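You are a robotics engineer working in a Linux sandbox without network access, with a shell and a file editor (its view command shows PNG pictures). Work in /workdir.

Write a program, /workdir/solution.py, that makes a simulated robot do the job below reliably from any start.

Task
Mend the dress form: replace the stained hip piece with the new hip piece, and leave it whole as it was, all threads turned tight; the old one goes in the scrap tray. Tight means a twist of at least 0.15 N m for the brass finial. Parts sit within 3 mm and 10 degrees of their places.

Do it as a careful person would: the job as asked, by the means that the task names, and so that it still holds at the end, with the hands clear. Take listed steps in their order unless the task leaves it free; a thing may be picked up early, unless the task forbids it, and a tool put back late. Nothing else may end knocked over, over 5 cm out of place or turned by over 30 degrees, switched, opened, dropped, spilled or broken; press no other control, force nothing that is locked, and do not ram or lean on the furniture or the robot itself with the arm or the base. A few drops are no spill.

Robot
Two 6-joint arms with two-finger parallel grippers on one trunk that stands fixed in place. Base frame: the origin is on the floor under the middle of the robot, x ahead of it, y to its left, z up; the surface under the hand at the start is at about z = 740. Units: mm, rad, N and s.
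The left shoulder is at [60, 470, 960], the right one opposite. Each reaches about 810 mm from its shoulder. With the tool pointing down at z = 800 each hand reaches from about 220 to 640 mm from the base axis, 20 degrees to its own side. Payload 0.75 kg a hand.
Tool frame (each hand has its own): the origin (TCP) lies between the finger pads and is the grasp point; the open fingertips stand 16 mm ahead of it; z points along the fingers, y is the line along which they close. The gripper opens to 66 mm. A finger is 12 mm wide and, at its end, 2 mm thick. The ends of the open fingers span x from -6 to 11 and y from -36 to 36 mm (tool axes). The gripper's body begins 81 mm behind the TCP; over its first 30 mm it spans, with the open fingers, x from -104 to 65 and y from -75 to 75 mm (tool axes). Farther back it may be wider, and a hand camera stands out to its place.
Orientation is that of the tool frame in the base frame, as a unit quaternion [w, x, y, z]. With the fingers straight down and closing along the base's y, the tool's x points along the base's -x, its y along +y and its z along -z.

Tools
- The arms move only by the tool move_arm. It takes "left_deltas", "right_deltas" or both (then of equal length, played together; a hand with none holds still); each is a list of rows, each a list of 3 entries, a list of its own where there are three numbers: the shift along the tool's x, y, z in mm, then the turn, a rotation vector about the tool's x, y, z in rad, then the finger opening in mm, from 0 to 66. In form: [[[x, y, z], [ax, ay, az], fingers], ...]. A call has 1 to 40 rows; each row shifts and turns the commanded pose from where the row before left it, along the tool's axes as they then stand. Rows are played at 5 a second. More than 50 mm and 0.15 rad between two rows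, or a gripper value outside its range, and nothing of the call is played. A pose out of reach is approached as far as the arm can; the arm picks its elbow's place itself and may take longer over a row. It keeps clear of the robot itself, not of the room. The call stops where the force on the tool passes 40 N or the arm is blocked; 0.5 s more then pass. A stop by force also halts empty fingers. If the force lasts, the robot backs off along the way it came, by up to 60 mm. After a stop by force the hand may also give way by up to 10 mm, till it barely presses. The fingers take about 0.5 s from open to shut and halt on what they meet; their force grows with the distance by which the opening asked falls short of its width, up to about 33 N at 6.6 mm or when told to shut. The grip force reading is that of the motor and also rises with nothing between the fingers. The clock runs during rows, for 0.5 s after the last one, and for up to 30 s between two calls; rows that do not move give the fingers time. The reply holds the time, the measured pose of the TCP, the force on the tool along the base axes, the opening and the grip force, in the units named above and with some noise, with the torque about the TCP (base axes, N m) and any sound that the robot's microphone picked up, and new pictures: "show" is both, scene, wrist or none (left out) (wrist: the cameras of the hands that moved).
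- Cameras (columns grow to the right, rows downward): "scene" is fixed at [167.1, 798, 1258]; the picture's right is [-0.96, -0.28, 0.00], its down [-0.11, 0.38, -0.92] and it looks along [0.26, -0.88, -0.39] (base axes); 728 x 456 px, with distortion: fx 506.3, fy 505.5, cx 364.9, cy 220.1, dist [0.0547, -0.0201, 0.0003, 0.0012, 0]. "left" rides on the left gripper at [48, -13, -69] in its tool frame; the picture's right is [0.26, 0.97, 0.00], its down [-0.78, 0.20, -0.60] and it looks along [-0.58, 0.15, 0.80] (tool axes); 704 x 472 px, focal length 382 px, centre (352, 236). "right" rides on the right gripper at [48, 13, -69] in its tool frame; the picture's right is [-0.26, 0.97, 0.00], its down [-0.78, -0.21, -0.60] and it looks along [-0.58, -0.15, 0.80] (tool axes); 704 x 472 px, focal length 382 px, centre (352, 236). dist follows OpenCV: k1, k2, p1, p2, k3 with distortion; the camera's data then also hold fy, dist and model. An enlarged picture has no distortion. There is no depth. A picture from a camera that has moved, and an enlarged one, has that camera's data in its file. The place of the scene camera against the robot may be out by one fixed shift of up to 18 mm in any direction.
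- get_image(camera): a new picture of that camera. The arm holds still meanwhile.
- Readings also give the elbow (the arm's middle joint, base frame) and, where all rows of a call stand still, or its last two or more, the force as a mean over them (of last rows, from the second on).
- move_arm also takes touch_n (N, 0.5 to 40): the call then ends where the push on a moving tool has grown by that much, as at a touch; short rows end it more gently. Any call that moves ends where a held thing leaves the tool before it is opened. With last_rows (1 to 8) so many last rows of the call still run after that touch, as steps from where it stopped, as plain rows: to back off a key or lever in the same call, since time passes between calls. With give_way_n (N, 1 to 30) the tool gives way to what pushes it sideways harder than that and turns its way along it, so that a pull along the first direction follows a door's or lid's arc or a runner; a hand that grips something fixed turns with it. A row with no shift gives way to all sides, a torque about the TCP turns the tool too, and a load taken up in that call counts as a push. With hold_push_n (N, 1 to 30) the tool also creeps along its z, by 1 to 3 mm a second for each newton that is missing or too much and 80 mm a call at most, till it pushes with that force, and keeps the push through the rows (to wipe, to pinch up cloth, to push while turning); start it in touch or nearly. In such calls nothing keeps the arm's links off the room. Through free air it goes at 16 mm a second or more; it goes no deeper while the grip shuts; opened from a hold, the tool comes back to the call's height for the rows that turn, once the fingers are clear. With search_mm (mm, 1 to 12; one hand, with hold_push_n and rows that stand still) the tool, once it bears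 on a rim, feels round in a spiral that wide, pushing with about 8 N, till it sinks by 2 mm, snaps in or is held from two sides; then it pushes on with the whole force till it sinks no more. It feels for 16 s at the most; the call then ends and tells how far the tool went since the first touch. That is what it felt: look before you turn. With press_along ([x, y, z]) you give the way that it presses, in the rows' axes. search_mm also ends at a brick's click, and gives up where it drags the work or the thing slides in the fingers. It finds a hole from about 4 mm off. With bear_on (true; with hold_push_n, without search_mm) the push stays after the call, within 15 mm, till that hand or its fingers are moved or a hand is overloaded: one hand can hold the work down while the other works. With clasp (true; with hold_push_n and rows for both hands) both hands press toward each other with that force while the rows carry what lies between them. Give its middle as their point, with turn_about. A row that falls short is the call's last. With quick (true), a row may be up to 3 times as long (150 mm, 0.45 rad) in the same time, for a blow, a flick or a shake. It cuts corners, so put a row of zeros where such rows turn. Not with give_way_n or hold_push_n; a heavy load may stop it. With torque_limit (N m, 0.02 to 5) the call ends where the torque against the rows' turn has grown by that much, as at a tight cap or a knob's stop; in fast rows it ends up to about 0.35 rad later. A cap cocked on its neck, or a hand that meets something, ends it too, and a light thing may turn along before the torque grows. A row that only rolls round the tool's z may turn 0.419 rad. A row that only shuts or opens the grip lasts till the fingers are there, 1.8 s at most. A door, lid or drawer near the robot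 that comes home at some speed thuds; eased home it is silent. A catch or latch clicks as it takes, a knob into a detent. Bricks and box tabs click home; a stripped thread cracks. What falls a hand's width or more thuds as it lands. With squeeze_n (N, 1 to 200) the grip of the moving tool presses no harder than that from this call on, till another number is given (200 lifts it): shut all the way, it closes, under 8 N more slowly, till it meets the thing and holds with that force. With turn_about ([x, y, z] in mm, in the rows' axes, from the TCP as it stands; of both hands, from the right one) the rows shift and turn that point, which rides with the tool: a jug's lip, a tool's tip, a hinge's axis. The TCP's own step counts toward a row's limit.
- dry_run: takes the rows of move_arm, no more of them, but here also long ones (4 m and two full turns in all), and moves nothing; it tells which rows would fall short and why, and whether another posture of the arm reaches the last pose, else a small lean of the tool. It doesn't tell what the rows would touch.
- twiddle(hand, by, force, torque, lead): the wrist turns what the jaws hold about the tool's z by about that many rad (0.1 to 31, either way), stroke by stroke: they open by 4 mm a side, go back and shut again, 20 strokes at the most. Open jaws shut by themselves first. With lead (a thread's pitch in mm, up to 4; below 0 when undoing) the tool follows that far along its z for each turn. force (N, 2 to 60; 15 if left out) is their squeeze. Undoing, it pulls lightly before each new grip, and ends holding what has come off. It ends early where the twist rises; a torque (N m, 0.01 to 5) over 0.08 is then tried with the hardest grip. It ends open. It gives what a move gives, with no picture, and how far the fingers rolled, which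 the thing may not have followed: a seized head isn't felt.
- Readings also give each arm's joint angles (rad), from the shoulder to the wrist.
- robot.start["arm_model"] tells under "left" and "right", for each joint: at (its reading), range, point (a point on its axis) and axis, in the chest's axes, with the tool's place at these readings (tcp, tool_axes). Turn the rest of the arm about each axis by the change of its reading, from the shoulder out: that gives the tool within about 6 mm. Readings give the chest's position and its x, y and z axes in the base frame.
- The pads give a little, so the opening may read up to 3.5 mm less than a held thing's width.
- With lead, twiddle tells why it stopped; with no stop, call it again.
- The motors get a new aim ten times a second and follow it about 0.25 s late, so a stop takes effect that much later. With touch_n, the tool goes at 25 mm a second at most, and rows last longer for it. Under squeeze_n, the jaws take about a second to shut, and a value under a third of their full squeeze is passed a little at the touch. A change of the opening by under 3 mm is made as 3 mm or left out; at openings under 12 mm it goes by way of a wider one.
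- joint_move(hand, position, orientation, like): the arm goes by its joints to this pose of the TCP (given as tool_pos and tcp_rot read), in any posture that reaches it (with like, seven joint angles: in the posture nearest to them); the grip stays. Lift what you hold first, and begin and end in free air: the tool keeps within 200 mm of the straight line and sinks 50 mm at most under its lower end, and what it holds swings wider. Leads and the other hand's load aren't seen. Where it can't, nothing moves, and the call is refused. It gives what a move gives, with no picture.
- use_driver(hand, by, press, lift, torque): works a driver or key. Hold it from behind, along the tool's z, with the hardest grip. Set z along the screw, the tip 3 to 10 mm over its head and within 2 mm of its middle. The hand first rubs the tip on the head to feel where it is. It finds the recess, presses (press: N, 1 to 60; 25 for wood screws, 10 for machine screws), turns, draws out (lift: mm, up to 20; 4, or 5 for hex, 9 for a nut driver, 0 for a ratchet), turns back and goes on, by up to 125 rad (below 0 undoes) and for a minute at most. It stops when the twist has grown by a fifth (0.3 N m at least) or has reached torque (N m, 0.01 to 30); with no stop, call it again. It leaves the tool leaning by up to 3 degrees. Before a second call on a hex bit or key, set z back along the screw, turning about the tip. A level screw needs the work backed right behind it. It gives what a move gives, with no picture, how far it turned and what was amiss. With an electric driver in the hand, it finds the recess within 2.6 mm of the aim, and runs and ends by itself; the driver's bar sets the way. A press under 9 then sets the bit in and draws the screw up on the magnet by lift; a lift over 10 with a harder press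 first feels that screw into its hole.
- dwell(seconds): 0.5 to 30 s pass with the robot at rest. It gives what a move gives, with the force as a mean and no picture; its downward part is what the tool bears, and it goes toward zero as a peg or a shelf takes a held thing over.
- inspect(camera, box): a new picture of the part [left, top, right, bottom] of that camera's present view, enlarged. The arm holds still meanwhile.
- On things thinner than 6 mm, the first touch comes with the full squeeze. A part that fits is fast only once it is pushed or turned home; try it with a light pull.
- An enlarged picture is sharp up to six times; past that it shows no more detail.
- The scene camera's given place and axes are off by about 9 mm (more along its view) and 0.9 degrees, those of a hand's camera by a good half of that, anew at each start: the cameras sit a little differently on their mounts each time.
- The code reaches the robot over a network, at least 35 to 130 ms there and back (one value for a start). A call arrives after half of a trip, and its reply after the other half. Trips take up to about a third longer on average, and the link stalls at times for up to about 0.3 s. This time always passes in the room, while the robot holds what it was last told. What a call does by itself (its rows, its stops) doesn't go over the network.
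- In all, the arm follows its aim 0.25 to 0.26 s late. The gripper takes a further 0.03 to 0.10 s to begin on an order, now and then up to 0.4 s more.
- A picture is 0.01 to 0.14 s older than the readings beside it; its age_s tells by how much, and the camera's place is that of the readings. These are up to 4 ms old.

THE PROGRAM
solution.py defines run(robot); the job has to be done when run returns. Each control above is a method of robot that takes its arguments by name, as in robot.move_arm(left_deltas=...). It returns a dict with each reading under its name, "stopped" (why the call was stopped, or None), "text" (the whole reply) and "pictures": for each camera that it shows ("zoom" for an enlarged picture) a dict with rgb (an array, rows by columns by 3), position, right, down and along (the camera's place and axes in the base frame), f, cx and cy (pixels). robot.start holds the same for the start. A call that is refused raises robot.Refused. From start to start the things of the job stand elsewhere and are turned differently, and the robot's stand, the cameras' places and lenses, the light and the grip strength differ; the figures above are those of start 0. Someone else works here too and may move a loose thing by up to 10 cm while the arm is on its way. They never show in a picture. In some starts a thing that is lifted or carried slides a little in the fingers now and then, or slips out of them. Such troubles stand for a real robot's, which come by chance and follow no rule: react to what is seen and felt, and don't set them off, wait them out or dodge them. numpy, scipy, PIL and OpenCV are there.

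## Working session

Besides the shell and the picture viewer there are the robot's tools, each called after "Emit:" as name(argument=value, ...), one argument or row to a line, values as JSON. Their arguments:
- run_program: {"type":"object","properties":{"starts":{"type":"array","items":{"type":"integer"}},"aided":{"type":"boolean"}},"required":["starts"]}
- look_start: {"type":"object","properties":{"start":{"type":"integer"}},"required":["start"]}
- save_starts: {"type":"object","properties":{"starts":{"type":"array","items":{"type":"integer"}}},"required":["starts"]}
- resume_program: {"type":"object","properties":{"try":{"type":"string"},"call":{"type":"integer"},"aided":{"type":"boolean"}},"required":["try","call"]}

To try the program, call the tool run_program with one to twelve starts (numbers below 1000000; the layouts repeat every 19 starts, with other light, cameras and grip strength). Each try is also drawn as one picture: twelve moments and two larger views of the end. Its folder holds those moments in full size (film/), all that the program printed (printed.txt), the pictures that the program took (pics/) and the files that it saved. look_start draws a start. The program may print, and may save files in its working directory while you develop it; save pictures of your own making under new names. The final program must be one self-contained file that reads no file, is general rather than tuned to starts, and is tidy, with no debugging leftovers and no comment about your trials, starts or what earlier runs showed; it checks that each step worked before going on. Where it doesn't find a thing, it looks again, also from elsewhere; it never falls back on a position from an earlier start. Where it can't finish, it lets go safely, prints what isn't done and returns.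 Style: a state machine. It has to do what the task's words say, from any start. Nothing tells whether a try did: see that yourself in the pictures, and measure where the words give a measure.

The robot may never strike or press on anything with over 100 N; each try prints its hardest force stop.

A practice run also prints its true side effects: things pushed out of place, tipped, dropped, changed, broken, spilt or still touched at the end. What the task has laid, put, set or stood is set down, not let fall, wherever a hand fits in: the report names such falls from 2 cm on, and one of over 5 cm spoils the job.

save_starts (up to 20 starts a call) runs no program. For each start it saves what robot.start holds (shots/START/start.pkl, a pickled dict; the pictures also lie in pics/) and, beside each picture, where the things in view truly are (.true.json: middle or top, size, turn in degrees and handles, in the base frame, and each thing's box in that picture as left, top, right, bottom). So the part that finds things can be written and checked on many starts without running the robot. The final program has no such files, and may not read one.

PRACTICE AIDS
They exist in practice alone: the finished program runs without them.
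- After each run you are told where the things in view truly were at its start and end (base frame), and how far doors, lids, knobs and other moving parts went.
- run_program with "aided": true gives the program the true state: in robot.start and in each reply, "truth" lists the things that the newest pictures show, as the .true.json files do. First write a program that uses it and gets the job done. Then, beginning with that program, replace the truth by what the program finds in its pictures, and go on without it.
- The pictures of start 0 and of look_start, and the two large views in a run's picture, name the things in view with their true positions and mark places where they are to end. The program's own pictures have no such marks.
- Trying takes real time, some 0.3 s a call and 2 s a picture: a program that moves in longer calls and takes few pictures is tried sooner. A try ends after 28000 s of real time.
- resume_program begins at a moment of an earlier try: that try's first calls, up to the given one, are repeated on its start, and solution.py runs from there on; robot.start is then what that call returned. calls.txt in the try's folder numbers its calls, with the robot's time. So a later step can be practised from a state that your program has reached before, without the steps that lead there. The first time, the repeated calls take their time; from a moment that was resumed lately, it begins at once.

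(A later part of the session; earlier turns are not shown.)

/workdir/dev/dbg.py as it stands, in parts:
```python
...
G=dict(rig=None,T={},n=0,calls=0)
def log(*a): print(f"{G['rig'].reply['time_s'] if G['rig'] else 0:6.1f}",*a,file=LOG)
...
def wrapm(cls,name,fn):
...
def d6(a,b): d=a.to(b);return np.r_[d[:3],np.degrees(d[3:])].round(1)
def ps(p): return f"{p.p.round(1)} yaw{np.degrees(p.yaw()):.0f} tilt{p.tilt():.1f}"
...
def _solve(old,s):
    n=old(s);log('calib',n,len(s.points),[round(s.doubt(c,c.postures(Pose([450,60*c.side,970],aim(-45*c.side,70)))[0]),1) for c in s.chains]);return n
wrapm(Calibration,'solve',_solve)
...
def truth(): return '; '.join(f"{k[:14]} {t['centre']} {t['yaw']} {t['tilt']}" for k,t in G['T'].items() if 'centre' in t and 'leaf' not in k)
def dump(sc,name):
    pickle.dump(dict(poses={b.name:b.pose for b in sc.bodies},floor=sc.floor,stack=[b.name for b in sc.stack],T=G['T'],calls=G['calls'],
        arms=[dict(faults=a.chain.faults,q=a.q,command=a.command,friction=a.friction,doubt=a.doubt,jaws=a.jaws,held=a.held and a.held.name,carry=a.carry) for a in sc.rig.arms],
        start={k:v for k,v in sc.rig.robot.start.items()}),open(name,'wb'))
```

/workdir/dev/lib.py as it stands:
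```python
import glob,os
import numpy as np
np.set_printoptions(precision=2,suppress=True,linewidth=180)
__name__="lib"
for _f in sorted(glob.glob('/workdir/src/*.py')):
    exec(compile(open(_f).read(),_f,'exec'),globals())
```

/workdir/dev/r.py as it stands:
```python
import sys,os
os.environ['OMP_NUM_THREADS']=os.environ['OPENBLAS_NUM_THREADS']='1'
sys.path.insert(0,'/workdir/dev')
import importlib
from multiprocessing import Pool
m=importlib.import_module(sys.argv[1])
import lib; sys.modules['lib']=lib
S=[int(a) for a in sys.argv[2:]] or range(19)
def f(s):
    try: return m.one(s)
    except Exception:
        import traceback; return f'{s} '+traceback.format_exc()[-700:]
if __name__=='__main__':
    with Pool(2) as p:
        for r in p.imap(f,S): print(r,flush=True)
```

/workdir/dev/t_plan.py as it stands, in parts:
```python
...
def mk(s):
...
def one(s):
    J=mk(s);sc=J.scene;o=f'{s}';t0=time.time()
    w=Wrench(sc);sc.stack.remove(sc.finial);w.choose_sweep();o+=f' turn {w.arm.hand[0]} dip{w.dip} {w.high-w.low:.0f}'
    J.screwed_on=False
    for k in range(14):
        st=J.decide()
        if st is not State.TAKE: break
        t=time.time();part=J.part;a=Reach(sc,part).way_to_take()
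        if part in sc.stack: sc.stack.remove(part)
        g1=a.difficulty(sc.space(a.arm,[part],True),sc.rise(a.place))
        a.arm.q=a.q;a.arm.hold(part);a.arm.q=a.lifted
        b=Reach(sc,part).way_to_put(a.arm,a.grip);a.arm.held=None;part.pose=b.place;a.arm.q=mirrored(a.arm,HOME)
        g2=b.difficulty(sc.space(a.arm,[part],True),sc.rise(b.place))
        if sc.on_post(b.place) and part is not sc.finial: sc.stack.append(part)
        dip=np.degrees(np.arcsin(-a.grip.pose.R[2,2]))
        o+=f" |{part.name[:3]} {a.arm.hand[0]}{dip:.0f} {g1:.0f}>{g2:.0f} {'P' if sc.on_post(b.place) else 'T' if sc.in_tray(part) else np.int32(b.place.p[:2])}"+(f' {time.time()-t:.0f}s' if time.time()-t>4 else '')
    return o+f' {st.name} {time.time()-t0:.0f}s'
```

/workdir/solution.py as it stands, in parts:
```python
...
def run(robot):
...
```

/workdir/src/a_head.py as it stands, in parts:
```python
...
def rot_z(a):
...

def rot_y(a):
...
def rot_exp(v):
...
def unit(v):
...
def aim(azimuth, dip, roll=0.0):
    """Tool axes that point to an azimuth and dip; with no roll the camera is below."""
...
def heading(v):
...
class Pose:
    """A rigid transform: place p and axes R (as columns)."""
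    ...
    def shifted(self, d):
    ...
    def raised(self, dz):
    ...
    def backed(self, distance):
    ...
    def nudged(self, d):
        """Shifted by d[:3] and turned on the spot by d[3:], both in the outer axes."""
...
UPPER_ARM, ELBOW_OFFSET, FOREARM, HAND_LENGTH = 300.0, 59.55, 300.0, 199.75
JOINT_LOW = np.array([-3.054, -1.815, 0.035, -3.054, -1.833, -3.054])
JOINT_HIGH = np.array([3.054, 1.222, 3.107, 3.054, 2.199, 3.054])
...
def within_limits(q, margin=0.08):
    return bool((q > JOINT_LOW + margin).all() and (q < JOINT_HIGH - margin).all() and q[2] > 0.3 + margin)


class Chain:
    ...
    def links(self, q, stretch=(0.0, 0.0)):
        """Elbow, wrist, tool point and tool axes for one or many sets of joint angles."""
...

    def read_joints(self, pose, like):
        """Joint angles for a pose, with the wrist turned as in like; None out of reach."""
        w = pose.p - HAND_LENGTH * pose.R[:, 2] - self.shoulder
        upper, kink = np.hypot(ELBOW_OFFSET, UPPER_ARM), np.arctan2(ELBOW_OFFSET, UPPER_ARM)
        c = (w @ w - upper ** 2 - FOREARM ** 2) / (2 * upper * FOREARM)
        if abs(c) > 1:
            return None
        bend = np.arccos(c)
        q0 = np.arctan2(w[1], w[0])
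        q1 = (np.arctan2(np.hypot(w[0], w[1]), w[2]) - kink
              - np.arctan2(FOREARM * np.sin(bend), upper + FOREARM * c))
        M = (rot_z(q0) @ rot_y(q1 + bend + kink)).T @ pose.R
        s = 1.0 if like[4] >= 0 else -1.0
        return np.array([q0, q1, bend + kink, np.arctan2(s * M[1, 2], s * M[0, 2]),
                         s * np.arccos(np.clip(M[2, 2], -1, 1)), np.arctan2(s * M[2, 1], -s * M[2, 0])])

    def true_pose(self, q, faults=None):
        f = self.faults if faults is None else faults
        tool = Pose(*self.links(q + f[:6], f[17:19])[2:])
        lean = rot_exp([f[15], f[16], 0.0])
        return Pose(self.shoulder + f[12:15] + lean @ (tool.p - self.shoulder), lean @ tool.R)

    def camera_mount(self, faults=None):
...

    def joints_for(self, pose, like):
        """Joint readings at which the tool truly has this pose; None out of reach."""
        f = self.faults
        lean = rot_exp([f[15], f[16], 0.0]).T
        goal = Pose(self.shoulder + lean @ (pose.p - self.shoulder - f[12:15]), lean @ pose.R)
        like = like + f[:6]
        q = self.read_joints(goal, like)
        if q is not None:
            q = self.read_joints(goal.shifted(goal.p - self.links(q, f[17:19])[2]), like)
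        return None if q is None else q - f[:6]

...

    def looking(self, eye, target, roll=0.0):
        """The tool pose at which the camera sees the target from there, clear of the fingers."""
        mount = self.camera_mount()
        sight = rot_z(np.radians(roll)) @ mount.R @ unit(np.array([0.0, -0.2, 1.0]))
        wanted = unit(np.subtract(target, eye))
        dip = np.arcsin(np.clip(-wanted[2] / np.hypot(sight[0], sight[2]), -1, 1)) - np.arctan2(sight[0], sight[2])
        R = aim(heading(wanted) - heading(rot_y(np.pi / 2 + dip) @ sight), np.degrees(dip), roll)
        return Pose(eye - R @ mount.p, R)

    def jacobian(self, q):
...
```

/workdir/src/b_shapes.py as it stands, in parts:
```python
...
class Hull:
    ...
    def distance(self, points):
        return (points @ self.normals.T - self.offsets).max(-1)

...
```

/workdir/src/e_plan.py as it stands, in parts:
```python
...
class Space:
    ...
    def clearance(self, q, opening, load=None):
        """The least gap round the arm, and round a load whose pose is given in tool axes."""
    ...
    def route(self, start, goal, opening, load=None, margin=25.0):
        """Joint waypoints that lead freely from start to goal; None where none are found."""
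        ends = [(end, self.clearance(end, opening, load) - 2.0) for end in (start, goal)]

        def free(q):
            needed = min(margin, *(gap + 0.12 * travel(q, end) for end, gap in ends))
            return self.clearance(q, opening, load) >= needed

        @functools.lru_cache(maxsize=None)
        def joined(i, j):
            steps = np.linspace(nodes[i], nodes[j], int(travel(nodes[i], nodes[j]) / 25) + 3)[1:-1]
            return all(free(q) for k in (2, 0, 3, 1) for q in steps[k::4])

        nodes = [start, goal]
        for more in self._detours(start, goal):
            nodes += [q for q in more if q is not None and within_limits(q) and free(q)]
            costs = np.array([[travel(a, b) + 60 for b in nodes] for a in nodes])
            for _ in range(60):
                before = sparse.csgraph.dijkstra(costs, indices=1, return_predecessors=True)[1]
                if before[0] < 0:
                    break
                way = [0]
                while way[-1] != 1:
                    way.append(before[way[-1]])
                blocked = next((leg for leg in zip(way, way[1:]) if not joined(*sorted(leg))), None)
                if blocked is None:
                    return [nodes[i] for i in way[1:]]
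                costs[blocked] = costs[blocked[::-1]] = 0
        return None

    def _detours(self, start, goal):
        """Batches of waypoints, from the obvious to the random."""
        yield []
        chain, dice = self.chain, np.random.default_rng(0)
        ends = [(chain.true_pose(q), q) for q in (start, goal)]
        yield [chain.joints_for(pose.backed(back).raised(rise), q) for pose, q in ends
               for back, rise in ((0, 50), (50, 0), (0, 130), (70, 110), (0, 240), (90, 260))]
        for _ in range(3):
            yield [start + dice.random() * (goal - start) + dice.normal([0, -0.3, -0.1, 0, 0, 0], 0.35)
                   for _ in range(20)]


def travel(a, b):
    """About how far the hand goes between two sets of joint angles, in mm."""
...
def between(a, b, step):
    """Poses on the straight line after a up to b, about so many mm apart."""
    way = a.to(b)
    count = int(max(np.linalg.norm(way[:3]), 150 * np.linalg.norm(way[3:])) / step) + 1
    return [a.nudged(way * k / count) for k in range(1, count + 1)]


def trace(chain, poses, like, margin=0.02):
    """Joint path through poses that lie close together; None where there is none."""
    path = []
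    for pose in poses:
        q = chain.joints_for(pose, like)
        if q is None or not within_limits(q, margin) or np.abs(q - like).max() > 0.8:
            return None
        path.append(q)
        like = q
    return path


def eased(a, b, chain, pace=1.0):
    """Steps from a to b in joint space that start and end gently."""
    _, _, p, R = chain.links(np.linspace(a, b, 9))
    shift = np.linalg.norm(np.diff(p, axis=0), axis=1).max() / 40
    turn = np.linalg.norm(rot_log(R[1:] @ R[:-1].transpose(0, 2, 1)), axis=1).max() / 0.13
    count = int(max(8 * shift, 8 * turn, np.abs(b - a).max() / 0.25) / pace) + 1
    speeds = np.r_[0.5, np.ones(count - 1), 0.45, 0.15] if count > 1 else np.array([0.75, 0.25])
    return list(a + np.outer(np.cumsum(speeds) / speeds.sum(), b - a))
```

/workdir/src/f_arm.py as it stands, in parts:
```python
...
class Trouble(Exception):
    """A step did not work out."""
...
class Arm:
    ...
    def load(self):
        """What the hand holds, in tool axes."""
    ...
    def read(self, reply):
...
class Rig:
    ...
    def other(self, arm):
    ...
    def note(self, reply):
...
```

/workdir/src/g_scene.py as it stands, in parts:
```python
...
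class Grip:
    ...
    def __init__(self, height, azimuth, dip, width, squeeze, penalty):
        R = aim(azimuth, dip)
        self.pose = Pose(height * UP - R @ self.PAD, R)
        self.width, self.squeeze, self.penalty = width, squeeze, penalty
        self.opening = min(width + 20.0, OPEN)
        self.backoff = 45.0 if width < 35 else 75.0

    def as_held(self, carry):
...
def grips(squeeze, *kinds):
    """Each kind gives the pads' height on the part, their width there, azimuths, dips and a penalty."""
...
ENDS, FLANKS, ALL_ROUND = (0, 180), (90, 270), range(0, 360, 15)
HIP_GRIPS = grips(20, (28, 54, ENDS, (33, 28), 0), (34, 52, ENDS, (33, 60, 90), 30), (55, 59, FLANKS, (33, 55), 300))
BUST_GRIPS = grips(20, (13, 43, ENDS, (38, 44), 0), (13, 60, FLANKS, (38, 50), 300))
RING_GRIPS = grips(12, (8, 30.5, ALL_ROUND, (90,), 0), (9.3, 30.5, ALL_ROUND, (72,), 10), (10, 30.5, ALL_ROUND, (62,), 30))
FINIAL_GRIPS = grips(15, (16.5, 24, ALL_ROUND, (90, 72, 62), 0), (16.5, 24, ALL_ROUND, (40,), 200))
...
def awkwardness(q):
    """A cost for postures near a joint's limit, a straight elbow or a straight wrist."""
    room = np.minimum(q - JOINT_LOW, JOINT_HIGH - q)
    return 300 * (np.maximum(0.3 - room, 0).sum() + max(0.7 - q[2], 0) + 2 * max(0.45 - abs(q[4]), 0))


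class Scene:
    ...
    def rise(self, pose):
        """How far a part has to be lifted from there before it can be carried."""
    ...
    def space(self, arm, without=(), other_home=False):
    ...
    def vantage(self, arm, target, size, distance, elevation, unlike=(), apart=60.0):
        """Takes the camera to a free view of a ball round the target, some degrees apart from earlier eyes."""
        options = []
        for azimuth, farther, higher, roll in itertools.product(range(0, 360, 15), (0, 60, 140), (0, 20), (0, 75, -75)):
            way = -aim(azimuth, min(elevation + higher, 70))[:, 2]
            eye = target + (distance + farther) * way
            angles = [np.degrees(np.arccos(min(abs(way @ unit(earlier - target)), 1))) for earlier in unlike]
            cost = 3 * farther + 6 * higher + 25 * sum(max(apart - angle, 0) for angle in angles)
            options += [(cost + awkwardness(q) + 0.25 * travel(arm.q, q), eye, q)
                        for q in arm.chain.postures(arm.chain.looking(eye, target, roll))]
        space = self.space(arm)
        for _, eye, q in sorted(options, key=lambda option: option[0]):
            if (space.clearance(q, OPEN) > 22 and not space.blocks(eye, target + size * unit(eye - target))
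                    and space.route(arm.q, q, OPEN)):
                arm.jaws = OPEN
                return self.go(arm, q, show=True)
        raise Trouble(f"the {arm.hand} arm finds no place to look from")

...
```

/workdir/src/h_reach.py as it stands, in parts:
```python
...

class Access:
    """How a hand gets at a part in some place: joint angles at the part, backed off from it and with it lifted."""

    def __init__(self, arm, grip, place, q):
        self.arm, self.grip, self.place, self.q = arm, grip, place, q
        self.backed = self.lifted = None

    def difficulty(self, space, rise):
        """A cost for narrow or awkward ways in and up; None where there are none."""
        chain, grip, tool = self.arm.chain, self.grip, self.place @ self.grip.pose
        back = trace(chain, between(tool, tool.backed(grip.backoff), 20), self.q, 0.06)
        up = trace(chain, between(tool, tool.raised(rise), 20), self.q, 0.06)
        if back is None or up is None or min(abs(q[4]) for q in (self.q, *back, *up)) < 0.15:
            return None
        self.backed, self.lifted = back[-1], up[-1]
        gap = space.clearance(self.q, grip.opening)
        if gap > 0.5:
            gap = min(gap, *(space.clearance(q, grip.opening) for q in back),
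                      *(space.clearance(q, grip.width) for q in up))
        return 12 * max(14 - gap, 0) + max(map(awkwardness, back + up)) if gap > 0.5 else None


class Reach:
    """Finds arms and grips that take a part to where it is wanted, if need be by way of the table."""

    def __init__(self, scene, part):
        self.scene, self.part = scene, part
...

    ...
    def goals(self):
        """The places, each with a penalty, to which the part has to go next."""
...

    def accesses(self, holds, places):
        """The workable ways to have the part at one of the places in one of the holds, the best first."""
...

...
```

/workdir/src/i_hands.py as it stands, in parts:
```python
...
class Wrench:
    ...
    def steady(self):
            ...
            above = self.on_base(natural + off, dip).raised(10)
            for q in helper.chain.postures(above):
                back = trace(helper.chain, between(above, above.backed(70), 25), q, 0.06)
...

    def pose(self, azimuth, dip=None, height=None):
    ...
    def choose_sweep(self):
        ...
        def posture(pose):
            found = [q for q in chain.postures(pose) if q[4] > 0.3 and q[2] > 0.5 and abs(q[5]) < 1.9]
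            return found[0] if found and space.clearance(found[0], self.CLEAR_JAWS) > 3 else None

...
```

```bash
cd /workdir; python3 - <<'E'
p='src/a_head.py';s=open(p).read()
a=s.index("    def read_joints(self");b=s.index("    def true_pose(")
s=s[:a]+'''    def angles(self, p, R, bend):
        """Joint angles for rows of places and axes, with the wrist bent to one side; NaN out of reach."""
        x, y, z = (p - HAND_LENGTH * R[:, :, 2] - self.shoulder).T
        upper, kink = np.hypot(ELBOW_OFFSET, UPPER_ARM), np.arctan2(ELBOW_OFFSET, UPPER_ARM)
        c = (x * x + y * y + z * z - upper ** 2 - FOREARM ** 2) / (2 * upper * FOREARM)
        elbow = np.arccos(np.where(np.abs(c) <= 1, c, np.nan))
        waist = np.arctan2(y, x)
        shoulder = np.arctan2(np.hypot(x, y), z) - kink - np.arctan2(FOREARM * np.sin(elbow), upper + FOREARM * c)
        M = ((rot_z(waist) @ rot_y(shoulder + elbow + kink)).transpose(0, 2, 1) @ R).transpose(1, 2, 0)
        return np.array([waist, shoulder, elbow + kink, np.arctan2(bend * M[1, 2], bend * M[0, 2]),
                         bend * np.arccos(np.clip(M[2, 2], -1, 1)), np.arctan2(bend * M[2, 1], -bend * M[2, 0])]).T

'''+s[b:]
a=s.index("    def joints_for(self");b=s.index("    def looking(")
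s=s[:a]+'''    def joints_for(self, poses, bend):
        """Rows of joint readings at which the tool truly has these poses."""
        f = self.faults
        lean = rot_exp([f[15], f[16], 0.0])
        p = self.shoulder + (np.reshape([pose.p for pose in poses], (-1, 3)) - self.shoulder - f[12:15]) @ lean
        R = lean.T @ np.reshape([pose.R for pose in poses], (-1, 3, 3))
        return self.angles(2 * p - self.links(self.angles(p, R, bend), f[17:19])[2], R, bend) - f[:6]

    def bend(self, q):
        return 1.0 if q[4] + self.faults[4] >= 0 else -1.0

    def postures(self, poses):
        """Pairs of a pose's number and joint readings, well inside their limits, that give it."""
        found = np.concatenate([self.joints_for(poses, bend) for bend in (1, -1)])
        return [(k % len(poses), found[k]) for k in np.flatnonzero(within_limits(found))]

'''+s[b:]
s=s.replace("""    return bool((q > JOINT_LOW + margin).all() and (q < JOINT_HIGH - margin).all() and q[2] > 0.3 + margin)""",
"""    return ((q > JOINT_LOW + margin) & (q < JOINT_HIGH - margin)).all(-1)""").replace("-1.815, 0.035, -3.054","-1.815, 0.3, -3.054")
s=s.replace('''    def looking(self, eye, target, roll=0.0):
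        """The tool pose at which the camera sees the target from there, clear of the fingers."""
        mount = self.camera_mount()
        sight = rot_z(np.radians(roll)) @ mount.R @ unit(np.array([0.0, -0.2, 1.0]))
        wanted = unit(np.subtract(target, eye))
        dip = np.arcsin(np.clip(-wanted[2] / np.hypot(sight[0], sight[2]), -1, 1)) - np.arctan2(sight[0], sight[2])
        R = aim(heading(wanted) - heading(rot_y(np.pi / 2 + dip) @ sight), np.degrees(dip), roll)
        return Pose(eye - R @ mount.p, R)
''','''    def looking(self, dip, roll):
        """The tool pose at which the camera, at the origin, has a free view along x and down by dip."""
        mount = self.camera_mount()
        sight = rot_z(np.radians(roll)) @ mount.R @ unit(np.array([0.0, -0.2, 1.0]))
        sine = np.clip(np.sin(np.radians(dip)) / np.hypot(sight[0], sight[2]), -1, 1)
        lean = np.arcsin(sine) - np.arctan2(sight[0], sight[2])
        R = aim(-heading(rot_y(np.pi / 2 + lean) @ sight), np.degrees(lean), roll)
        return Pose(-R @ mount.p, R)
''')
open(p,'w').write(s)

p='src/e_plan.py';s=open(p).read()
a=s.index("def trace(");b=s.index("def eased(")
s=s[:a]+'''def trace(chain, poses, start, margin=0.02):
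    """Joint path through poses that lie close together; None where there is none."""
    path = chain.joints_for(poses, chain.bend(start))
    smooth = (np.abs(np.diff([start, *path], axis=0)) < 0.8).all()
    return list(path) if smooth and within_limits(path, margin).all() else None


'''+s[b:]
s=s.replace("""        yield [chain.joints_for(pose.backed(back).raised(rise), q) for pose, q in ends""","""        yield [chain.joints_for([pose.backed(back).raised(rise)], chain.bend(q))[0] for pose, q in ends""")
s=s.replace("if q is not None and within_limits(q) and free(q)","if within_limits(q) and free(q)")
s=s.replace("""    return [a.nudged(way * k / count) for k in range(1, count + 1)]""","""    steps = np.outer(np.arange(1, count + 1) / count, way)
    return [Pose(p, R) for p, R in zip(a.p + steps[:, :3], rot_exp(steps[:, 3:]) @ a.R)]""")
open(p,'w').write(s)

p='src/g_scene.py';s=open(p).read()
a=s.index("        options = []\n        for azimuth, farther");b=s.index("        space = self.space(arm)\n        for _, eye")
s=s[:a]+'''        options, sights = [], [unit(target - eye) for eye in unlike]
        for dip, roll in itertools.product((elevation, min(elevation + 20, 70)), (0, 75, -75)):
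            looking = arm.chain.looking(dip, roll)
            tries = [(aim(azimuth, dip)[:, 2], Pose(R=rot_z(np.radians(azimuth))) @ looking, farther)
                     for azimuth in range(0, 360, 15) for farther in (0, 60, 140)]
            poses = [pose.shifted(target - (distance + farther) * way) for way, pose, farther in tries]
            for k, q in arm.chain.postures(poses):
                way, _, farther = tries[k]
                alike = sum(max(apart - np.degrees(np.arccos(min(abs(way @ sight), 1))), 0) for sight in sights)
                cost = 3 * farther + 6 * (dip - elevation) + 25 * alike + awkwardness(q) + 0.25 * travel(arm.q, q)
                options.append((cost, target - (distance + farther) * way, q))
'''+s[b:]
s=s.replace("max(0.7 - q[2], 0)","max(0.7 - q[2], 0) / 2")
s=s.replace("""HIP_GRIPS = grips(20, (28, 54, ENDS, (33, 28), 0), (34, 52, ENDS, (33, 60, 90), 30), (55, 59, FLANKS, (33, 55), 300))""",
"""HIP_GRIPS = grips(20, (28, 54, ENDS, (33, 28, 40), 0), (34, 52, ENDS, (33, 43, 60, 75, 90), 30),
                  (55, 59, FLANKS, (33, 55), 1000))""").replace("(13, 60, FLANKS, (38, 50), 300)","(13, 60, FLANKS, (38, 50), 1000)")
open(p,'w').write(s)

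p='src/i_hands.py';s=open(p).read()
s=s.replace("for q in helper.chain.postures(above):","for _, q in helper.chain.postures([above]):").replace("found = [q for q in chain.postures(pose) if","found = [q for _, q in chain.postures([pose]) if")
open(p,'w').write(s)

p='src/h_reach.py';s=open(p).read()
a=s.index("    def accesses(self")
s=s[:a]+'''    def accesses(self, holds, places, limit=np.inf):
        """The workable ways to have the part at one of the places in one of the holds, the cheapest first."""
        queue = []
        for arm, grip in holds:
            for k, q in arm.chain.postures([place @ grip.pose for place, _ in places]):
                place, penalty = places[k]
                cost = grip.penalty + penalty + awkwardness(q) + 0.03 * travel(arm.q, q)
                queue.append(Access(arm, grip, place, q, cost))
        heapq.heapify(queue)
        while queue and queue[0].cost < limit:
            access = heapq.heappop(queue)
            if access.backed is not None:
                yield access
            elif access.examine(self.spaces[access.arm], self.scene.rise(access.place)):
                heapq.heappush(queue, access)

    def best(self, holds, places, limit=np.inf):
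        return next(self.accesses(holds, places, limit), None)

    @functools.cached_property
    def last_holds(self):
        """A few of the holds in which the part gets to a goal, each with the cost of that."""
        found = {}
        for access in itertools.islice(self.accesses(self.holds, self.goals[::len(self.goals) // 150 + 1]), 60):
            found.setdefault((access.arm, access.grip), access.cost)
        return dict(itertools.islice(found.items(), 10))

    def onward(self, hold, limit=np.inf):
        """The cost and the way to a goal, or to a place from which another hold gets the part there."""
        way = self.best([hold], self.goals, limit)
        cost = way.cost if way else limit
        if cost > 3 * REGRIP and self.goals is not self.free_places:
            places = [(place, penalty / 3) for place, penalty in self.free_places]
            handy = {k for arm, grip in self.last_holds
                     for k, _ in arm.chain.postures([place @ grip.pose for place, _ in places])}
            for down in itertools.islice(self.accesses([hold], [places[k] for k in handy], cost - REGRIP), 12):
                up = self.best(self.last_holds, [(down.place, REGRIP + down.cost)], cost)
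                if up and up.cost + self.last_holds[up.arm, up.grip] < cost:
                    cost, way = up.cost + self.last_holds[up.arm, up.grip], down
        return cost, way

    def way_to_take(self):
        least, best, kinds = np.inf, None, {}
        for access in self.accesses(self.holds, [(self.part.pose, 0.0)]):
            if access.cost >= least:
                break
            alike = kinds.setdefault((access.arm, access.grip.dip), [])
            alike.append(access)
            if len(alike) <= (2 if self.part.shape.period else 1):
                cost, way = self.onward((access.arm, access.grip), least - access.cost)
                if way:
                    least, best = access.cost + cost, access
        if best is None:
            raise Trouble(f"no hand can take the {self.part.name} where it has to go")
        return best

    def way_to_put(self, arm, grip):
        hold = arm, grip.as_held(arm.carry)
        access = self.onward(hold)[1] or self.best([hold], self.free_places)
        if access is None:
            raise Trouble(f"there is no place to put the {self.part.name}")
        return access
'''
a=s.index("class Access");b=s.index("class Reach")
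s=s[:a]+'''REGRIP = 250.0  # what it costs to set a part down and take it anew


class Access:
    """How a hand gets at a part in some place: joint angles at the part, backed off from it and with it lifted."""

    def __init__(self, arm, grip, place, q, cost):
        self.arm, self.grip, self.place, self.q, self.cost = arm, grip, place, q, cost
        self.backed = self.lifted = None

    def __lt__(self, other):
        return self.cost < other.cost

    def examine(self, space, rise):
        """Tells whether the ways in and up are free, and adds to the cost where they are narrow or awkward."""
        chain, grip, tool = self.arm.chain, self.grip, self.place @ self.grip.pose
        back = trace(chain, between(tool, tool.backed(grip.backoff), 25), self.q, 0.06)
        up = trace(chain, between(tool, tool.raised(rise), 35), self.q, 0.06)
        if back is None or up is None or min(abs(q[4]) for q in (self.q, *back, *up)) < 0.15:
            return False
        gap = np.inf
        for q, opening in [(q, grip.opening) for q in (self.q, *back[::-1])] + [(q, grip.width) for q in up]:
            gap = min(gap, space.clearance(q, opening))
            if gap < 0.5:
                return False
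        self.backed, self.lifted = back[-1], up[-1]
        self.cost += 4 * max(10 - gap, 0) ** 2 / 2 + max(map(awkwardness, back + up))
        return True


'''+s[b:]
s=s.replace("4 * max(10 - gap, 0) ** 2 / 2","2 * max(10 - gap, 0) ** 2")
open(p,'w').write(s)
p='src/g_scene.py';s=open(p).read()
s=s.replace("self.width, self.squeeze, self.penalty = width, squeeze, penalty","self.dip, self.width, self.squeeze, self.penalty = dip, width, squeeze, penalty")
open(p,'w').write(s)
p='dev/t_plan.py';s=open(p).read()
s=s.replace("g1=a.difficulty(sc.space(a.arm,[part],True),sc.rise(a.place))","g1=a.cost").replace("g2=b.difficulty(sc.space(a.arm,[part],True),sc.rise(b.place))","g2=b.cost").replace("range(14)","range(11)")
open(p,'w').write(s)
p='dev/dbg.py';s=open(p).read()
s=s.replace("c.postures(Pose([450,60*c.side,970],aim(-45*c.side,70)))[0])","c.postures([Pose([450,60*c.side,970],aim(-45*c.side,70))])[0][1]).item()").replace(".item(),1)",".item(),1)")
open(p,'w').write(s)
E
grep -n "joints_for\|read_joints\|postures(" src/*.py | cut -c1-150
python3 - <<'E'
import sys; sys.path.insert(0,'/workdir/dev')
import cProfile,pstats,t_plan
cProfile.run('print(t_plan.one(0))','/tmp/p');pstats.Stats('/tmp/p').sort_stats('cumtime').print_stats(22)
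E
```

```text
src/a_head.py:202:    def joints_for(self, poses, bend):
src/a_head.py:213:    def postures(self, poses):
src/a_head.py:215:        found = np.concatenate([self.joints_for(poses, bend) for bend in (1, -1)])
src/e_plan.py:98:        yield [chain.joints_for([pose.backed(back).raised(rise)], chain.bend(q))[0] for pose, q in ends
src/e_plan.py:120:    path = chain.joints_for(poses, chain.bend(start))
src/g_scene.py:194:            for k, q in arm.chain.postures(poses):
src/h_reach.py:80:            for k, q in arm.chain.postures([place @ grip.pose for place, _ in places]):
src/h_reach.py:110:                     for k, _ in arm.chain.postures([place @ grip.pose for place, _ in places])}
src/i_hands.py:205:            for _, q in helper.chain.postures([above]):
src/i_hands.py:233:            found = [q for _, q in chain.postures([pose]) if q[4] > 0.3 and q[2] > 0.5 and abs(q[5]) < 1.9]
0 turn l dip80 160 |fin l72 31>131 [250 -76] |nec l72 29>156 [478 456] |bus r44 35>213 [ 554 -228] |sta r28 140>31 T 10s |new l90 86>132 [288  76] |new l33 22>7 P |bus r44 37>22 P |nec l72 47>26 P 4s |fin l72 40>20 P TIGHTEN 22s
Tue Dec 29 19:39:05 2026    /tmp/p

         10525788 function calls (10510792 primitive calls) in 21.628 seconds

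   Ordered by: cumulative time
   List reduced from 366 to 22 due to restriction <22>

   ncalls  tottime  percall  cumtime  percall filename:lineno(function)
        1    0.000    0.000   21.628   21.628 {built-in method builtins.exec}
        1    0.000    0.000   21.628   21.628 <string>:1(<module>)
        1    0.005    0.005   21.628   21.628 /workdir/dev/t_plan.py:18(one)
      908    0.086    0.000   20.430    0.023 /workdir/src/h_reach.py:76(accesses)
        9    0.002    0.000   18.711    2.079 /workdir/src/h_reach.py:117(way_to_take)
       52    0.039    0.001   18.646    0.359 /workdir/src/h_reach.py:103(onward)
     3840    0.061    0.000   18.423    0.005 /workdir/src/h_reach.py:18(examine)
    11347    0.998    0.000   15.479    0.001 /workdir/src/e_plan.py:37(clearance)
        5    0.003    0.001    7.727    1.545 /workdir/src/h_reach.py:95(last_holds)
      196    0.002    0.000    7.191    0.037 /workdir/src/h_reach.py:92(best)
      206    0.001    0.000    7.189    0.035 {built-in method builtins.next}
   534755    6.246    0.000    6.246    0.000 {method 'reduce' of 'numpy.ufunc' objects}
   147511    1.320    0.000    5.385    0.000 /workdir/src/b_shapes.py:27(distance)
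   151504    0.060    0.000    4.073    0.000 {method 'max' of 'numpy.ndarray' objects}
    13506    0.234    0.000    3.004    0.000 /workdir/src/a_head.py:202(joints_for)
    11367    1.830    0.000    2.979    0.000 /workdir/src/a_head.py:83(from_segment)
    47677    0.749    0.000    2.732    0.000 /workdir/src/a_head.py:164(links)
        9    0.000    0.000    2.564    0.285 /workdir/src/h_reach.py:132(way_to_put)
     7680    0.061    0.000    1.825    0.000 /workdir/src/e_plan.py:118(trace)
```

```bash
cd /workdir; python3 - <<'E'
p='src/b_shapes.py';s=open(p).read()
s=s.replace("return (points @ self.normals.T - self.offsets).max(-1)","return (self.normals @ points.T - self.offsets[:, None]).max(0)")
open(p,'w').write(s)
p='dev/dbg.py';s=open(p).read()
s+='''
def _state(name):
    def w(old,s):
        G['job']=s;log(f"== {name} call {G['calls']}",s.part.name if s.part and name in('take','put') else '');log('   T',truth())
        if name in('decide','recover') and s.explored: dump(s.scene,f"s{G['calls']}.pkl",s)
        try: return old(s)
        except Exception as e: log('!!',repr(e));raise
    wrapm(Job,name,w)
for n in 'explore decide unscrew take put tighten inspect recover'.split(): _state(n)
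def _way(old,s,*a):
    t=time.time();w=old(s,*a);log(f'  way {w.arm.hand} dip{w.grip.dip} az{heading((w.place@w.grip.pose).R@[-1,0,1]):.0f} cost{w.cost:.0f}',ps(w.place),f'{time.time()-t:.0f}s');return w
wrapm(Reach,'way_to_take',_way);wrapm(Reach,'way_to_put',_way)
def _meas(old,s,*a):
    old(s,*a);log(f'  height {s.height:.2f} stand',ps(s.scene.stand.pose),[(G['T'].get(k,{}).get('centre'),G['T'].get(k,{}).get('yaw')) for k in('dress form stand','brass finial')])
wrapm(Wrench,'measure',_meas)
def _swing(old,s,az,**k):
    old(s,az,**k)
    if s.arm.jaws==0: log(f'  swing {az:.0f} twist {s.arm.twist:.2f} open {s.arm.opening} off',d6(s.arm.tool,s.pose(az)))
wrapm(Wrench,'swing',_swing)
def resume(robot,path):
    D=pickle.load(open(path,'rb'))
    class W:
        def __getattr__(s,k): return getattr(robot,k)
    w=W();w.start=D['start']
    J=Job(w);sc=J.scene;by={b.name:b for b in sc.bodies}
    for b in sc.bodies: b.pose=D['poses'][b.name]
    sc.floor=D['floor'];sc.stack=[by[n] for n in D['stack']];G['T']=D['T'];G['calls']=D['calls']
    for a,d in zip(J.rig.arms,D['arms']):
        a.chain.faults=d['faults'];a.q=d['q'];a.command=d['command'];a.friction=d['friction'];a.doubt=d['doubt'];a.jaws=d['jaws'];a.held=d['held'] and by[d['held']];a.carry=d['carry']
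    J.explored=True;J.screwed_on=D['screwed'];J.hands.grip=D['grip'];J.missing=[by[n] for n in D['missing']]
    J.rig.note(J.rig.robot.dwell(seconds=0.5))
    return J
'''
s=s.replace("def dump(sc,name):\n    pickle.dump(dict(","def dump(sc,name,J=None):\n    pickle.dump(dict(screwed=J and J.screwed_on,grip=J and J.hands.grip,missing=J and [b.name for b in J.missing],")
s=s.replace("start={k:v for k,v in sc.rig.robot.start.items()}","start={k:v if k!='pictures' else {h:dict(p,rgb=np.zeros(p['rgb'].shape[:2]+(0,),np.uint8)) for h,p in v.items()} for k,v in sc.rig.robot.start.items()}")
open(p,'w').write(s)
E
cat > solution.py <<'E'
import sys; sys.path.insert(0,'/workdir/dev')
from dbg import *
def run(robot):
    G['keep']=True
    Job.PATIENCE=1
    try: Job(robot).run()
    finally: log(truth())
E
time python3 dev/r.py t_plan
```

```text
0 turn l dip80 160 |fin l72 31>131 [250 -76] |nec l72 29>156 [478 456] |bus r44 35>213 [ 554 -228] |sta r28 140>31 T 7s |new l90 86>132 [288  76] |new l33 22>7 P |bus r44 37>22 P |nec l72 47>26 P |fin l72 40>20 P TIGHTEN 14s
1 turn r dip90 210 |fin r72 27>110 [440   0] |nec r90 18>149 [ 516 -456] |bus r38 17>239 [ 478 -190] |sta r33 19>11 T |new l75 83>205 [326  38] |new r33 151>9 P |bus r38 33>10 P |nec r90 29>14 P |fin r72 35>23 P TIGHTEN 8s
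2 turn l dip80 160 |fin r72 33>122 [ 250 -114] |nec r72 32>174 [ 250 -380] |bus r38 29>158 [ 402 -456] |sta r33 91>19 T |new l33 22>16 P |bus r38 25>15 P |nec r72 48>33 P |fin r72 30>23 P TIGHTEN 10s
3 turn r dip80 180 |fin r72 31>78 [ 250 -114] |nec r72 31>158 [ 554 -418] |bus r38 31>194 [ 250 -456] |sta r33 101>17 T 4s |new l33 23>54 P |bus r38 39>36 P |nec r72 48>24 P |fin r72 30>23 P TIGHTEN 8s
4 turn l dip90 210 |fin l72 32>83 [554 152] |nec r72 37>99 [250 -76] |bus r38 22>115 [ 516 -114] |sta r33 23>17 T |new l33 18>11 P |bus r38 26>6 P |nec r72 53>26 P |fin l72 32>19 P TIGHTEN 9s
5 turn l dip72 140 |fin l72 33>155 [440 190] |nec r72 32>182 [ 554 -418] |bus r38 181>160 [ 288 -456] |sta r33 95>13 T |new l33 18>67 [250 152] |new l33 20>63 [250 152] |new l33 20>63 [250 152] |new l33 20>63 [250 152] |new l33 20>63 [250 152] |new l33 20>63 [250 152] |new l33 20>63 [250 152] TAKE 9s
6 turn l dip90 210 |fin l90 20>73 [478 114] |nec r72 35>95 [440 -38] |bus l38 19>240 [554 190] |sta r33 47>14 T |new l33 19>11 P |bus l38 25>11 P |nec r72 54>17 P |fin l90 28>9 P TIGHTEN 5s
7 turn r dip90 200 |fin r90 22>63 [250   0] |nec r90 22>116 [ 250 -114] |bus l38 70>167 [554 380] |sta r33 40>15 T |new l90 84>129 [364 418] |new l33 19>92 P |bus l38 24>60 P |nec r90 34>12 P |fin r90 25>7 P TIGHTEN 6s
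8 turn l dip72 140 |fin l72 33>69 [326   0] |nec l72 30>104 [288 152] |bus r38 57>140 [ 250 -152] |sta r33 85>17 T |new l33 22>10 P |bus r38 27>42 P |nec l72 50>23 P |fin l72 33>20 P TIGHTEN 9s
9 turn l dip80 180 |fin l72 30>97 [554 266] |nec l72 29>212 [326  38] |bus r38 1209>1150 [ 554 -342] |sta l33 1181>1015 T 5s |new l33 20>55 [554 418] |new l33 22>51 [554 418] |new l33 20>52 [554 456] |new l33 21>53 [554 418] |new l33 20>52 [554 456] |new l33 21>53 [554 418] |new l33 20>52 [554 456] TAKE 30s
10 turn l dip80 200 |fin l72 31>70 [326  38] |nec l72 28>140 [250 -76] |bus l38 18>155 [250 456] |sta l33 20>107 [402 -76] 5s |sta r33 35>4 T |new l33 35>16 P |bus l38 34>15 P |nec l72 68>18 P |fin l72 32>19 P TIGHTEN 12s
11 turn l dip80 160 |fin l72 32>125 [250  76] |nec r72 36>169 [ 288 -342] |bus l38 24>339 [250 418] |sta r28 204>26 T |new l33 23>63 P |bus l38 29>31 P |nec r72 48>35 P |fin l72 31>21 P TIGHTEN 8s
12 turn l dip90 200 |fin l90 15>118 [554 380] |nec l72 23>153 [440   0] |bus r38 27>179 [ 516 -304] |sta r33 40>18 T |new l33 24>11 P |bus r38 28>15 P |nec l72 60>24 P |fin l90 19>14 P TIGHTEN 5s
13 turn l dip90 200 |fin l90 21>67 [478 114] |nec l90 21>114 [516 266] |bus r38 25>163 [ 250 -114] |sta r33 83>21 T |new l40 157>85 P |bus r38 25>9 P |nec l90 32>9 P |fin l90 26>8 P TIGHTEN 4s
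14 turn l dip72 120 |fin l72 33>78 [288  38] |nec l72 32>140 [326 152] |bus r44 34>163 [ 554 -380] |sta r28 158>32 T |new l33 19>30 P |bus r44 35>24 P |nec l72 50>24 P |fin l72 32>22 P TIGHTEN 7s
15 turn l dip90 210 |fin l90 31>64 [326  76] |nec l90 22>84 [326 228] |bus l38 18>174 [250 342] |sta l33 19>602 T |new l33 19>16 P |bus l38 28>11 P |nec l90 30>16 P |fin l90 22>20 P TIGHTEN 2s
16 turn l dip72 140 |fin l72 32>73 [326  76] |nec l72 31>127 [250 190] |bus r44 175>160 [250 -38] |sta r40 345>36 T |new l55 1026>1192 P |bus r44 37>159 P |nec l72 50>27 P |fin l72 30>23 P TIGHTEN 7s
17 turn r dip72 140 |fin r72 33>70 [288   0] |nec r72 31>102 [ 288 -152] |bus l38 24>162 [250 152] |sta r33 21>13 T |new l33 41>31 P |bus l38 25>9 P |nec r72 50>23 P |fin r72 33>20 P TIGHTEN 5s
18 turn r dip72 120 |fin r72 33>74 [ 326 -114] |nec r72 32>130 [250   0] |bus l44 93>198 [478 456] |sta l43 248>206 [364   0] |sta r60 102>63 T |new l43 60>237 P |bus l44 33>83 P |nec r72 55>20 P |fin r72 30>23 P TIGHTEN 11s
real	1m29.851s
user	2m47.841s
sys	0m0.183s
```

```bash
cd /workdir; cat > dev/t_acc.py <<'E'
from t_plan import *
def one(s):
    J=mk(s);sc=J.scene;o=f'{s} stand {sc.stand.pose.p} {np.degrees(sc.stand.pose.yaw()):.0f} leaf {sc.leaflet.pose.p} {np.degrees(sc.leaflet.pose.yaw()):.0f}'
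    for part,n in ((sc.bust,2),(sc.old,1)):
        for p in sc.stack[n:]: sc.bodies.remove(p)
        del sc.stack[n:]
        R=Reach(sc,part)
        for arm,g in R.holds:
            if g.penalty>=1000 or g.dip>50: continue
            tool=part.pose@g.pose
            for _,q in arm.chain.postures([tool]):
                up=arm.chain.joints_for(between(tool,tool.raised(sc.rise(part.pose)),45),arm.chain.bend(q));bk=arm.chain.joints_for([tool.backed(75)],arm.chain.bend(q))[0]
                a=Access(arm,g,part.pose,q,0);ok=a.examine(R.spaces[arm],sc.rise(part.pose))
                if abs(q[3])<2.2: o+=f"\n  {part.name[:3]} {arm.hand[0]} az{heading(tool.R[:,2]):.0f} dip{g.dip} h{g.pose.p[2]:.0f} {ok} {a.cost:.0f} q{q} q5 {up[:,4]} {bk[4]:.2f} gap {R.spaces[arm].clearance(q,66):.0f} {R.spaces[arm].clearance(bk,66) if np.isfinite(bk).all() else -99:.0f}"
    return o
E
python3 dev/r.py t_acc 5 9 16 18
```

```text
5 stand [395.   8. 740.] -141 leaf [710.47 174.09 741.98] -107
  bus l az-141 dip38 h20 False 0 q[-0.64  1.06  0.72 -0.91  1.64  1.86] q5 [1.69 1.75 1.83  nan] nan gap 11 -99
  bus l az-141 dip44 h21 False 0 q[-0.66  1.02  0.74 -0.82  1.6   1.83] q5 [1.66 1.73 1.83  nan] 1.86 gap 11 36
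  bus r az39 dip38 h20 True 96 q[ 1.07  0.52  1.76 -1.63  0.28  1.92] q5 [0.29 0.32 0.38 0.45] 0.33 gap 11 39
  bus r az39 dip38 h20 True 76 q[ 1.07  0.52  1.76  1.51 -0.32 -1.22] q5 [-0.32 -0.36 -0.41 -0.49] -0.36 gap 11 39
  bus r az39 dip44 h21 True 87 q[ 1.06  0.52  1.69 -1.05  0.29  1.33] q5 [0.34 0.41 0.49 0.58] 0.35 gap 11 36
  bus r az39 dip44 h21 True 68 q[ 1.06  0.52  1.69  2.09 -0.32 -1.81] q5 [-0.38 -0.44 -0.52 -0.61] -0.38 gap 11 36
  sta l az-141 dip40 h36 False 0 q[-0.65  1.12  0.74 -0.88  1.56  1.92] q5 [1.61 1.68 1.75 1.87  nan] 1.78 gap 7 38
  sta l az-141 dip43 h42 False 0 q[-0.66  1.08  0.76 -0.83  1.55  1.9 ] q5 [1.6  1.67 1.76  nan  nan] 1.76 gap 5 36
  sta r az39 dip33 h35 True 64 q[ 1.08  0.65  1.81  0.89 -0.44 -0.58] q5 [-0.39 -0.35 -0.34 -0.37 -0.43] -0.49 gap 17 42
  sta r az39 dip28 h34 True 49 q[ 1.09  0.67  1.84  0.73 -0.56 -0.42] q5 [-0.49 -0.43 -0.39 -0.37 -0.39] -0.63 gap 17 42
  sta r az39 dip40 h36 True 136 q[ 1.07  0.63  1.75 -1.81  0.28  2.11] q5 [0.27 0.3  0.35 0.43 0.53] 0.32 gap 6 38
  sta r az39 dip40 h36 True 116 q[ 1.07  0.63  1.75  1.33 -0.31 -1.03] q5 [-0.3  -0.33 -0.39 -0.47 -0.56] -0.35 gap 6 38
  sta r az39 dip33 h41 True 64 q[ 1.08  0.63  1.81  0.92 -0.43 -0.61] q5 [-0.38 -0.35 -0.35 -0.38 -0.45] -0.48 gap 21 43
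  sta r az39 dip43 h42 True 168 q[ 1.06  0.61  1.71 -1.47  0.25  1.77] q5 [0.28 0.34 0.41 0.51 0.61] 0.30 gap 5 36
  sta r az39 dip43 h42 True 148 q[ 1.06  0.61  1.71  1.67 -0.29 -1.37] q5 [-0.31 -0.37 -0.45 -0.54 -0.65] -0.33 gap 5 36
9 stand [467.  98. 740.] -46 leaf [712.42  65.58 740.23] -104
  bus l az-46 dip38 h20 False 0 q[-0.73  0.43  1.93  0.5  -0.14 -0.46] q5 [-0.07 -0.08 -0.17 -0.27] -0.11 gap 11 39
  bus l az-46 dip44 h21 False 0 q[-0.73  0.43  1.86 -0.92  0.09  0.96] q5 [0.16 0.26 0.36 0.47] 0.14 gap 11 36
  sta l az-46 dip33 h35 False 0 q[-0.73  0.57  1.98  0.22 -0.4  -0.17] q5 [-0.3  -0.19 -0.09 -0.08 -0.18] -0.42 gap 17 42
  sta l az-46 dip28 h34 False 0 q[-0.72  0.6   2.01  0.18 -0.55 -0.13] q5 [-0.45 -0.34 -0.22 -0.11 -0.07] -0.60 gap 17 45
  sta l az-46 dip40 h36 False 0 q[-0.73  0.55  1.92  0.35 -0.2  -0.3 ] q5 [-0.1  -0.06 -0.14 -0.25 -0.38] -0.18 gap 7 38
  sta l az-46 dip33 h41 False 0 q[-0.73  0.55  1.98  0.22 -0.39 -0.18] q5 [-0.28 -0.18 -0.08 -0.09 -0.2 ] -0.40 gap 21 43
  sta l az-46 dip43 h42 False 0 q[-0.73  0.52  1.89  0.61 -0.1  -0.56] q5 [-0.05 -0.13 -0.24 -0.36 -0.48] -0.08 gap 5 36
16 stand [502. 101. 740.] -124 leaf [749.42 -95.43 746.26] -79
  bus l az-124 dip38 h20 False 0 q[-0.41  1.04  0.75 -0.87  1.56  1.82] q5 [1.61 1.67 1.74  nan] 1.78 gap 11 39
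  bus l az-124 dip44 h21 False 0 q[-0.43  1.01  0.76 -0.77  1.52  1.79] q5 [1.58 1.66 1.75  nan] 1.75 gap 11 36
  bus r az56 dip38 h20 True 128 q[ 0.89  0.93  0.99  0.23  0.32 -0.25] q5 [0.4  0.48 0.58 0.69] 0.24 gap 11 39
  bus r az56 dip44 h21 True 122 q[ 0.89  0.98  0.84  0.14  0.53 -0.16] q5 [0.61 0.7  0.82 0.98] 0.44 gap 11 36
  sta l az-124 dip40 h36 False 0 q[-0.42  1.1   0.77 -0.84  1.49  1.88] q5 [1.54 1.6  1.67 1.77  nan] 1.68 gap 7 38
  sta l az-124 dip43 h42 False 0 q[-0.43  1.07  0.78 -0.79  1.47  1.86] q5 [1.53 1.6  1.68 1.8   nan] 1.67 gap 5 36
  sta r az56 dip33 h35 False 0 q[ 0.89  1.    1.07  0.75  0.1  -0.77] q5 [0.16 0.24 0.33 0.43 0.55] 0.08 gap 17 42
  sta r az56 dip28 h34 False 0 q[ 0.89  1.    1.14 -0.84 -0.11  0.81] q5 [-0.09 -0.12 -0.2  -0.29 -0.4 ] -0.24 gap 17 45
  sta r az56 dip40 h36 True 179 q[ 0.89  1.02  0.95  0.24  0.3  -0.26] q5 [0.37 0.46 0.56 0.68 0.83] 0.20 gap 6 38
  sta r az56 dip33 h41 False 0 q[ 0.89  0.98  1.08  0.69  0.11 -0.72] q5 [0.17 0.25 0.34 0.45 0.57] 0.08 gap 21 43
  sta r az56 dip43 h42 False 0 q[ 0.89  1.03  0.89  0.17  0.41 -0.2 ] q5 [0.49 0.58 0.69 0.83  nan] 0.31 gap 5 36
18 stand [500. -94. 740.] -49 leaf [ 803.46 -161.96  743.68] -94
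  bus l az-49 dip38 h20 True 124 q[-0.93  0.9   1.03  0.19  0.32 -0.23] q5 [0.4  0.48 0.58 0.68] 0.24 gap 11 39
  bus l az-49 dip44 h21 True 49 q[-0.93  0.95  0.89  0.11  0.52 -0.14] q5 [0.6  0.69 0.8  0.94] 0.45 gap 11 36
  sta l az-49 dip33 h35 False 0 q[-0.93  0.98  1.12  0.81  0.1  -0.85] q5 [0.16 0.24 0.33 0.43 0.55] 0.11 gap 17 42
  sta l az-49 dip28 h34 False 0 q[-0.93  0.98  1.18 -0.61 -0.09  0.58] q5 [-0.05 -0.07 -0.15 -0.24 -0.35] -0.22 gap 17 45
  sta l az-49 dip40 h36 True 169 q[-0.93  0.99  1.    0.2   0.3  -0.24] q5 [0.37 0.46 0.56 0.68 0.82] 0.20 gap 7 38
  sta l az-49 dip33 h41 False 0 q[-0.93  0.96  1.12  0.74  0.11 -0.77] q5 [0.17 0.25 0.34 0.45 0.57] 0.10 gap 21 43
  sta l az-49 dip43 h42 True 131 q[-0.93  1.    0.94  0.14  0.41 -0.18] q5 [0.49 0.58 0.69 0.82 1.  ] 0.32 gap 5 36
```

```bash
cd /workdir; python3 - <<'E'
p='src/g_scene.py';s=open(p).read()
a=s.index("HIP_GRIPS =");b=s.index("RING_GRIPS =")
s=s[:a]+'''HIP_GRIPS = grips(20, (30, 53, ENDS, (33, 28, 39), 0), (48, 46, ENDS, (20, 47, 14, 53), 60),
                  (38, 50, ENDS, (60, 75, 90), 40), (55, 59, FLANKS, (33, 55), 1000))
BUST_GRIPS = grips(20, (13, 43, ENDS, (38, 44), 0), (13, 44, ENDS, (51, 58), 100), (13, 60, FLANKS, (38, 50), 1000))
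'''+s[b:]
open(p,'w').write(s)
p='src/h_reach.py';s=open(p).read()
s=s.replace("""        if back is None or up is None or min(abs(q[4]) for q in (self.q, *back, *up)) < 0.15:
            return False
        gap = np.inf""","""        if back is None or up is None or min(chain.wrist_bend(q) for q in (self.q, *back, *up)) < 0.15:
            return False
        gap = np.inf""")
s=s.replace("""        least, best, kinds = np.inf, None, {}""","""        least, best, tried = np.inf, None, set()""")
s=s.replace("""            alike = kinds.setdefault((access.arm, access.grip.dip), [])
            alike.append(access)
            if len(alike) <= (2 if self.part.shape.period else 1):
""","""            kind = access.arm, access.grip if self.part.shape.period else access.grip.dip
            if kind not in tried:
                tried.add(kind)
""")
open(p,'w').write(s)
p='src/a_head.py';s=open(p).read()
s=s.replace("""    def postures(self""","""    def wrist_bend(self, q):
        \"\"\"How far the wrist is from straight, as read or in truth.\"\"\"
        return min(abs(q[4]), abs(q[4] + self.faults[4]))

    def postures(self""")
open(p,'w').write(s)
E
(python3 dev/r.py t_plan > /tmp/plan.txt 2>&1 &)
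```

```text
(no output)
```

Emit:
run_program(
  starts=[4,17],
  aided=true,
)

```text
start 4: the program ran to its end; ended at 170 s after 34 calls; force stops 0; side effects: form stand is still touched; picture: runs/025_start4/film.png
truly, at the start (base frame, mm): dress form stand middle [379.0, 38.0, 851.0], turned -90.0 degrees; new hip piece middle [372.0, 314.0, 783.0], turned -94.0 degrees; bust piece middle [377.0, 38.0, 894.0], turned -90.0 degrees; oak neck ring middle [379.0, 38.0, 943.0], turned -90.0 degrees; brass finial middle [379.0, 38.0, 964.0], turned -90.0 degrees; stained hip piece middle [379.0, 38.0, 819.0], turned -90.0 degrees; form scrap top [418.0, -364.0, 744.0], turned -109.0 degrees; spare part board middle [392.0, 321.0, 746.0], turned -97.0 degrees
truly, at the end (base frame, mm): dress form stand middle [379.0, 38.0, 851.0], turned -90.0 degrees; new hip piece middle [372.0, 314.0, 783.0], turned -94.0 degrees; bust piece middle [377.0, 38.0, 894.0], turned -90.0 degrees; oak neck ring middle [379.0, 38.0, 943.0], turned -90.0 degrees; brass finial middle [379.0, 38.0, 964.0], turned -90.0 degrees; stained hip piece middle [379.0, 38.0, 819.0], turned -90.0 degrees; form scrap top [418.0, -364.0, 744.0], turned -109.0 degrees; spare part board middle [392.0, 321.0, 746.0], turned -97.0 degrees; scrap tray middle [418.0, -364.0, 757.0], turned -109.0 degrees; dress form leaflet middle [736.0, -61.0, 873.0], turned -94.0 degrees
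UNSCREW: the finial is not where it was
Not done.

start 17: the program ran to its end; ended at 451 s after 171 calls; force stops 0; side effects: form stand is still touched; picture: runs/025_start17/film.png
truly, at the start (base frame, mm): dress form stand middle [453.0, -52.0, 851.0], turned -98.0 degrees; new hip piece middle [513.0, 203.0, 783.0], turned -14.0 degrees; bust piece middle [451.0, -52.0, 894.0], turned -98.0 degrees; oak neck ring middle [453.0, -52.0, 943.0], turned -98.0 degrees; brass finial middle [453.0, -52.0, 964.0], turned -98.0 degrees; stained hip piece middle [453.0, -52.0, 819.0], turned -98.0 degrees; form scrap top [398.0, -360.0, 744.0], turned -76.0 degrees; scrap tray middle [398.0, -360.0, 757.0], turned -76.0 degrees; spare part board middle [467.0, 247.0, 746.0], turned -88.0 degrees
truly, at the end (base frame, mm): dress form stand middle [454.0, -54.0, 851.0], turned -99.0 degrees; new hip piece middle [513.0, 203.0, 783.0], turned -14.0 degrees; bust piece middle [452.0, -53.0, 894.0], turned -99.0 degrees; oak neck ring middle [454.0, -53.0, 943.0], turned -99.0 degrees; brass finial middle [459.0, -50.0, 971.0], turned -28.0 degrees; stained hip piece middle [454.0, -54.0, 819.0], turned -99.0 degrees; form scrap top [398.0, -360.0, 744.0], turned -76.0 degrees; spare part board middle [467.0, 247.0, 746.0], turned -88.0 degrees; scrap tray middle [398.0, -360.0, 757.0], turned -76.0 degrees; dress form leaflet middle [793.0, -151.0, 873.0], turned -69.0 degrees
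UNSCREW: the finial is not where it was
Not done.
```

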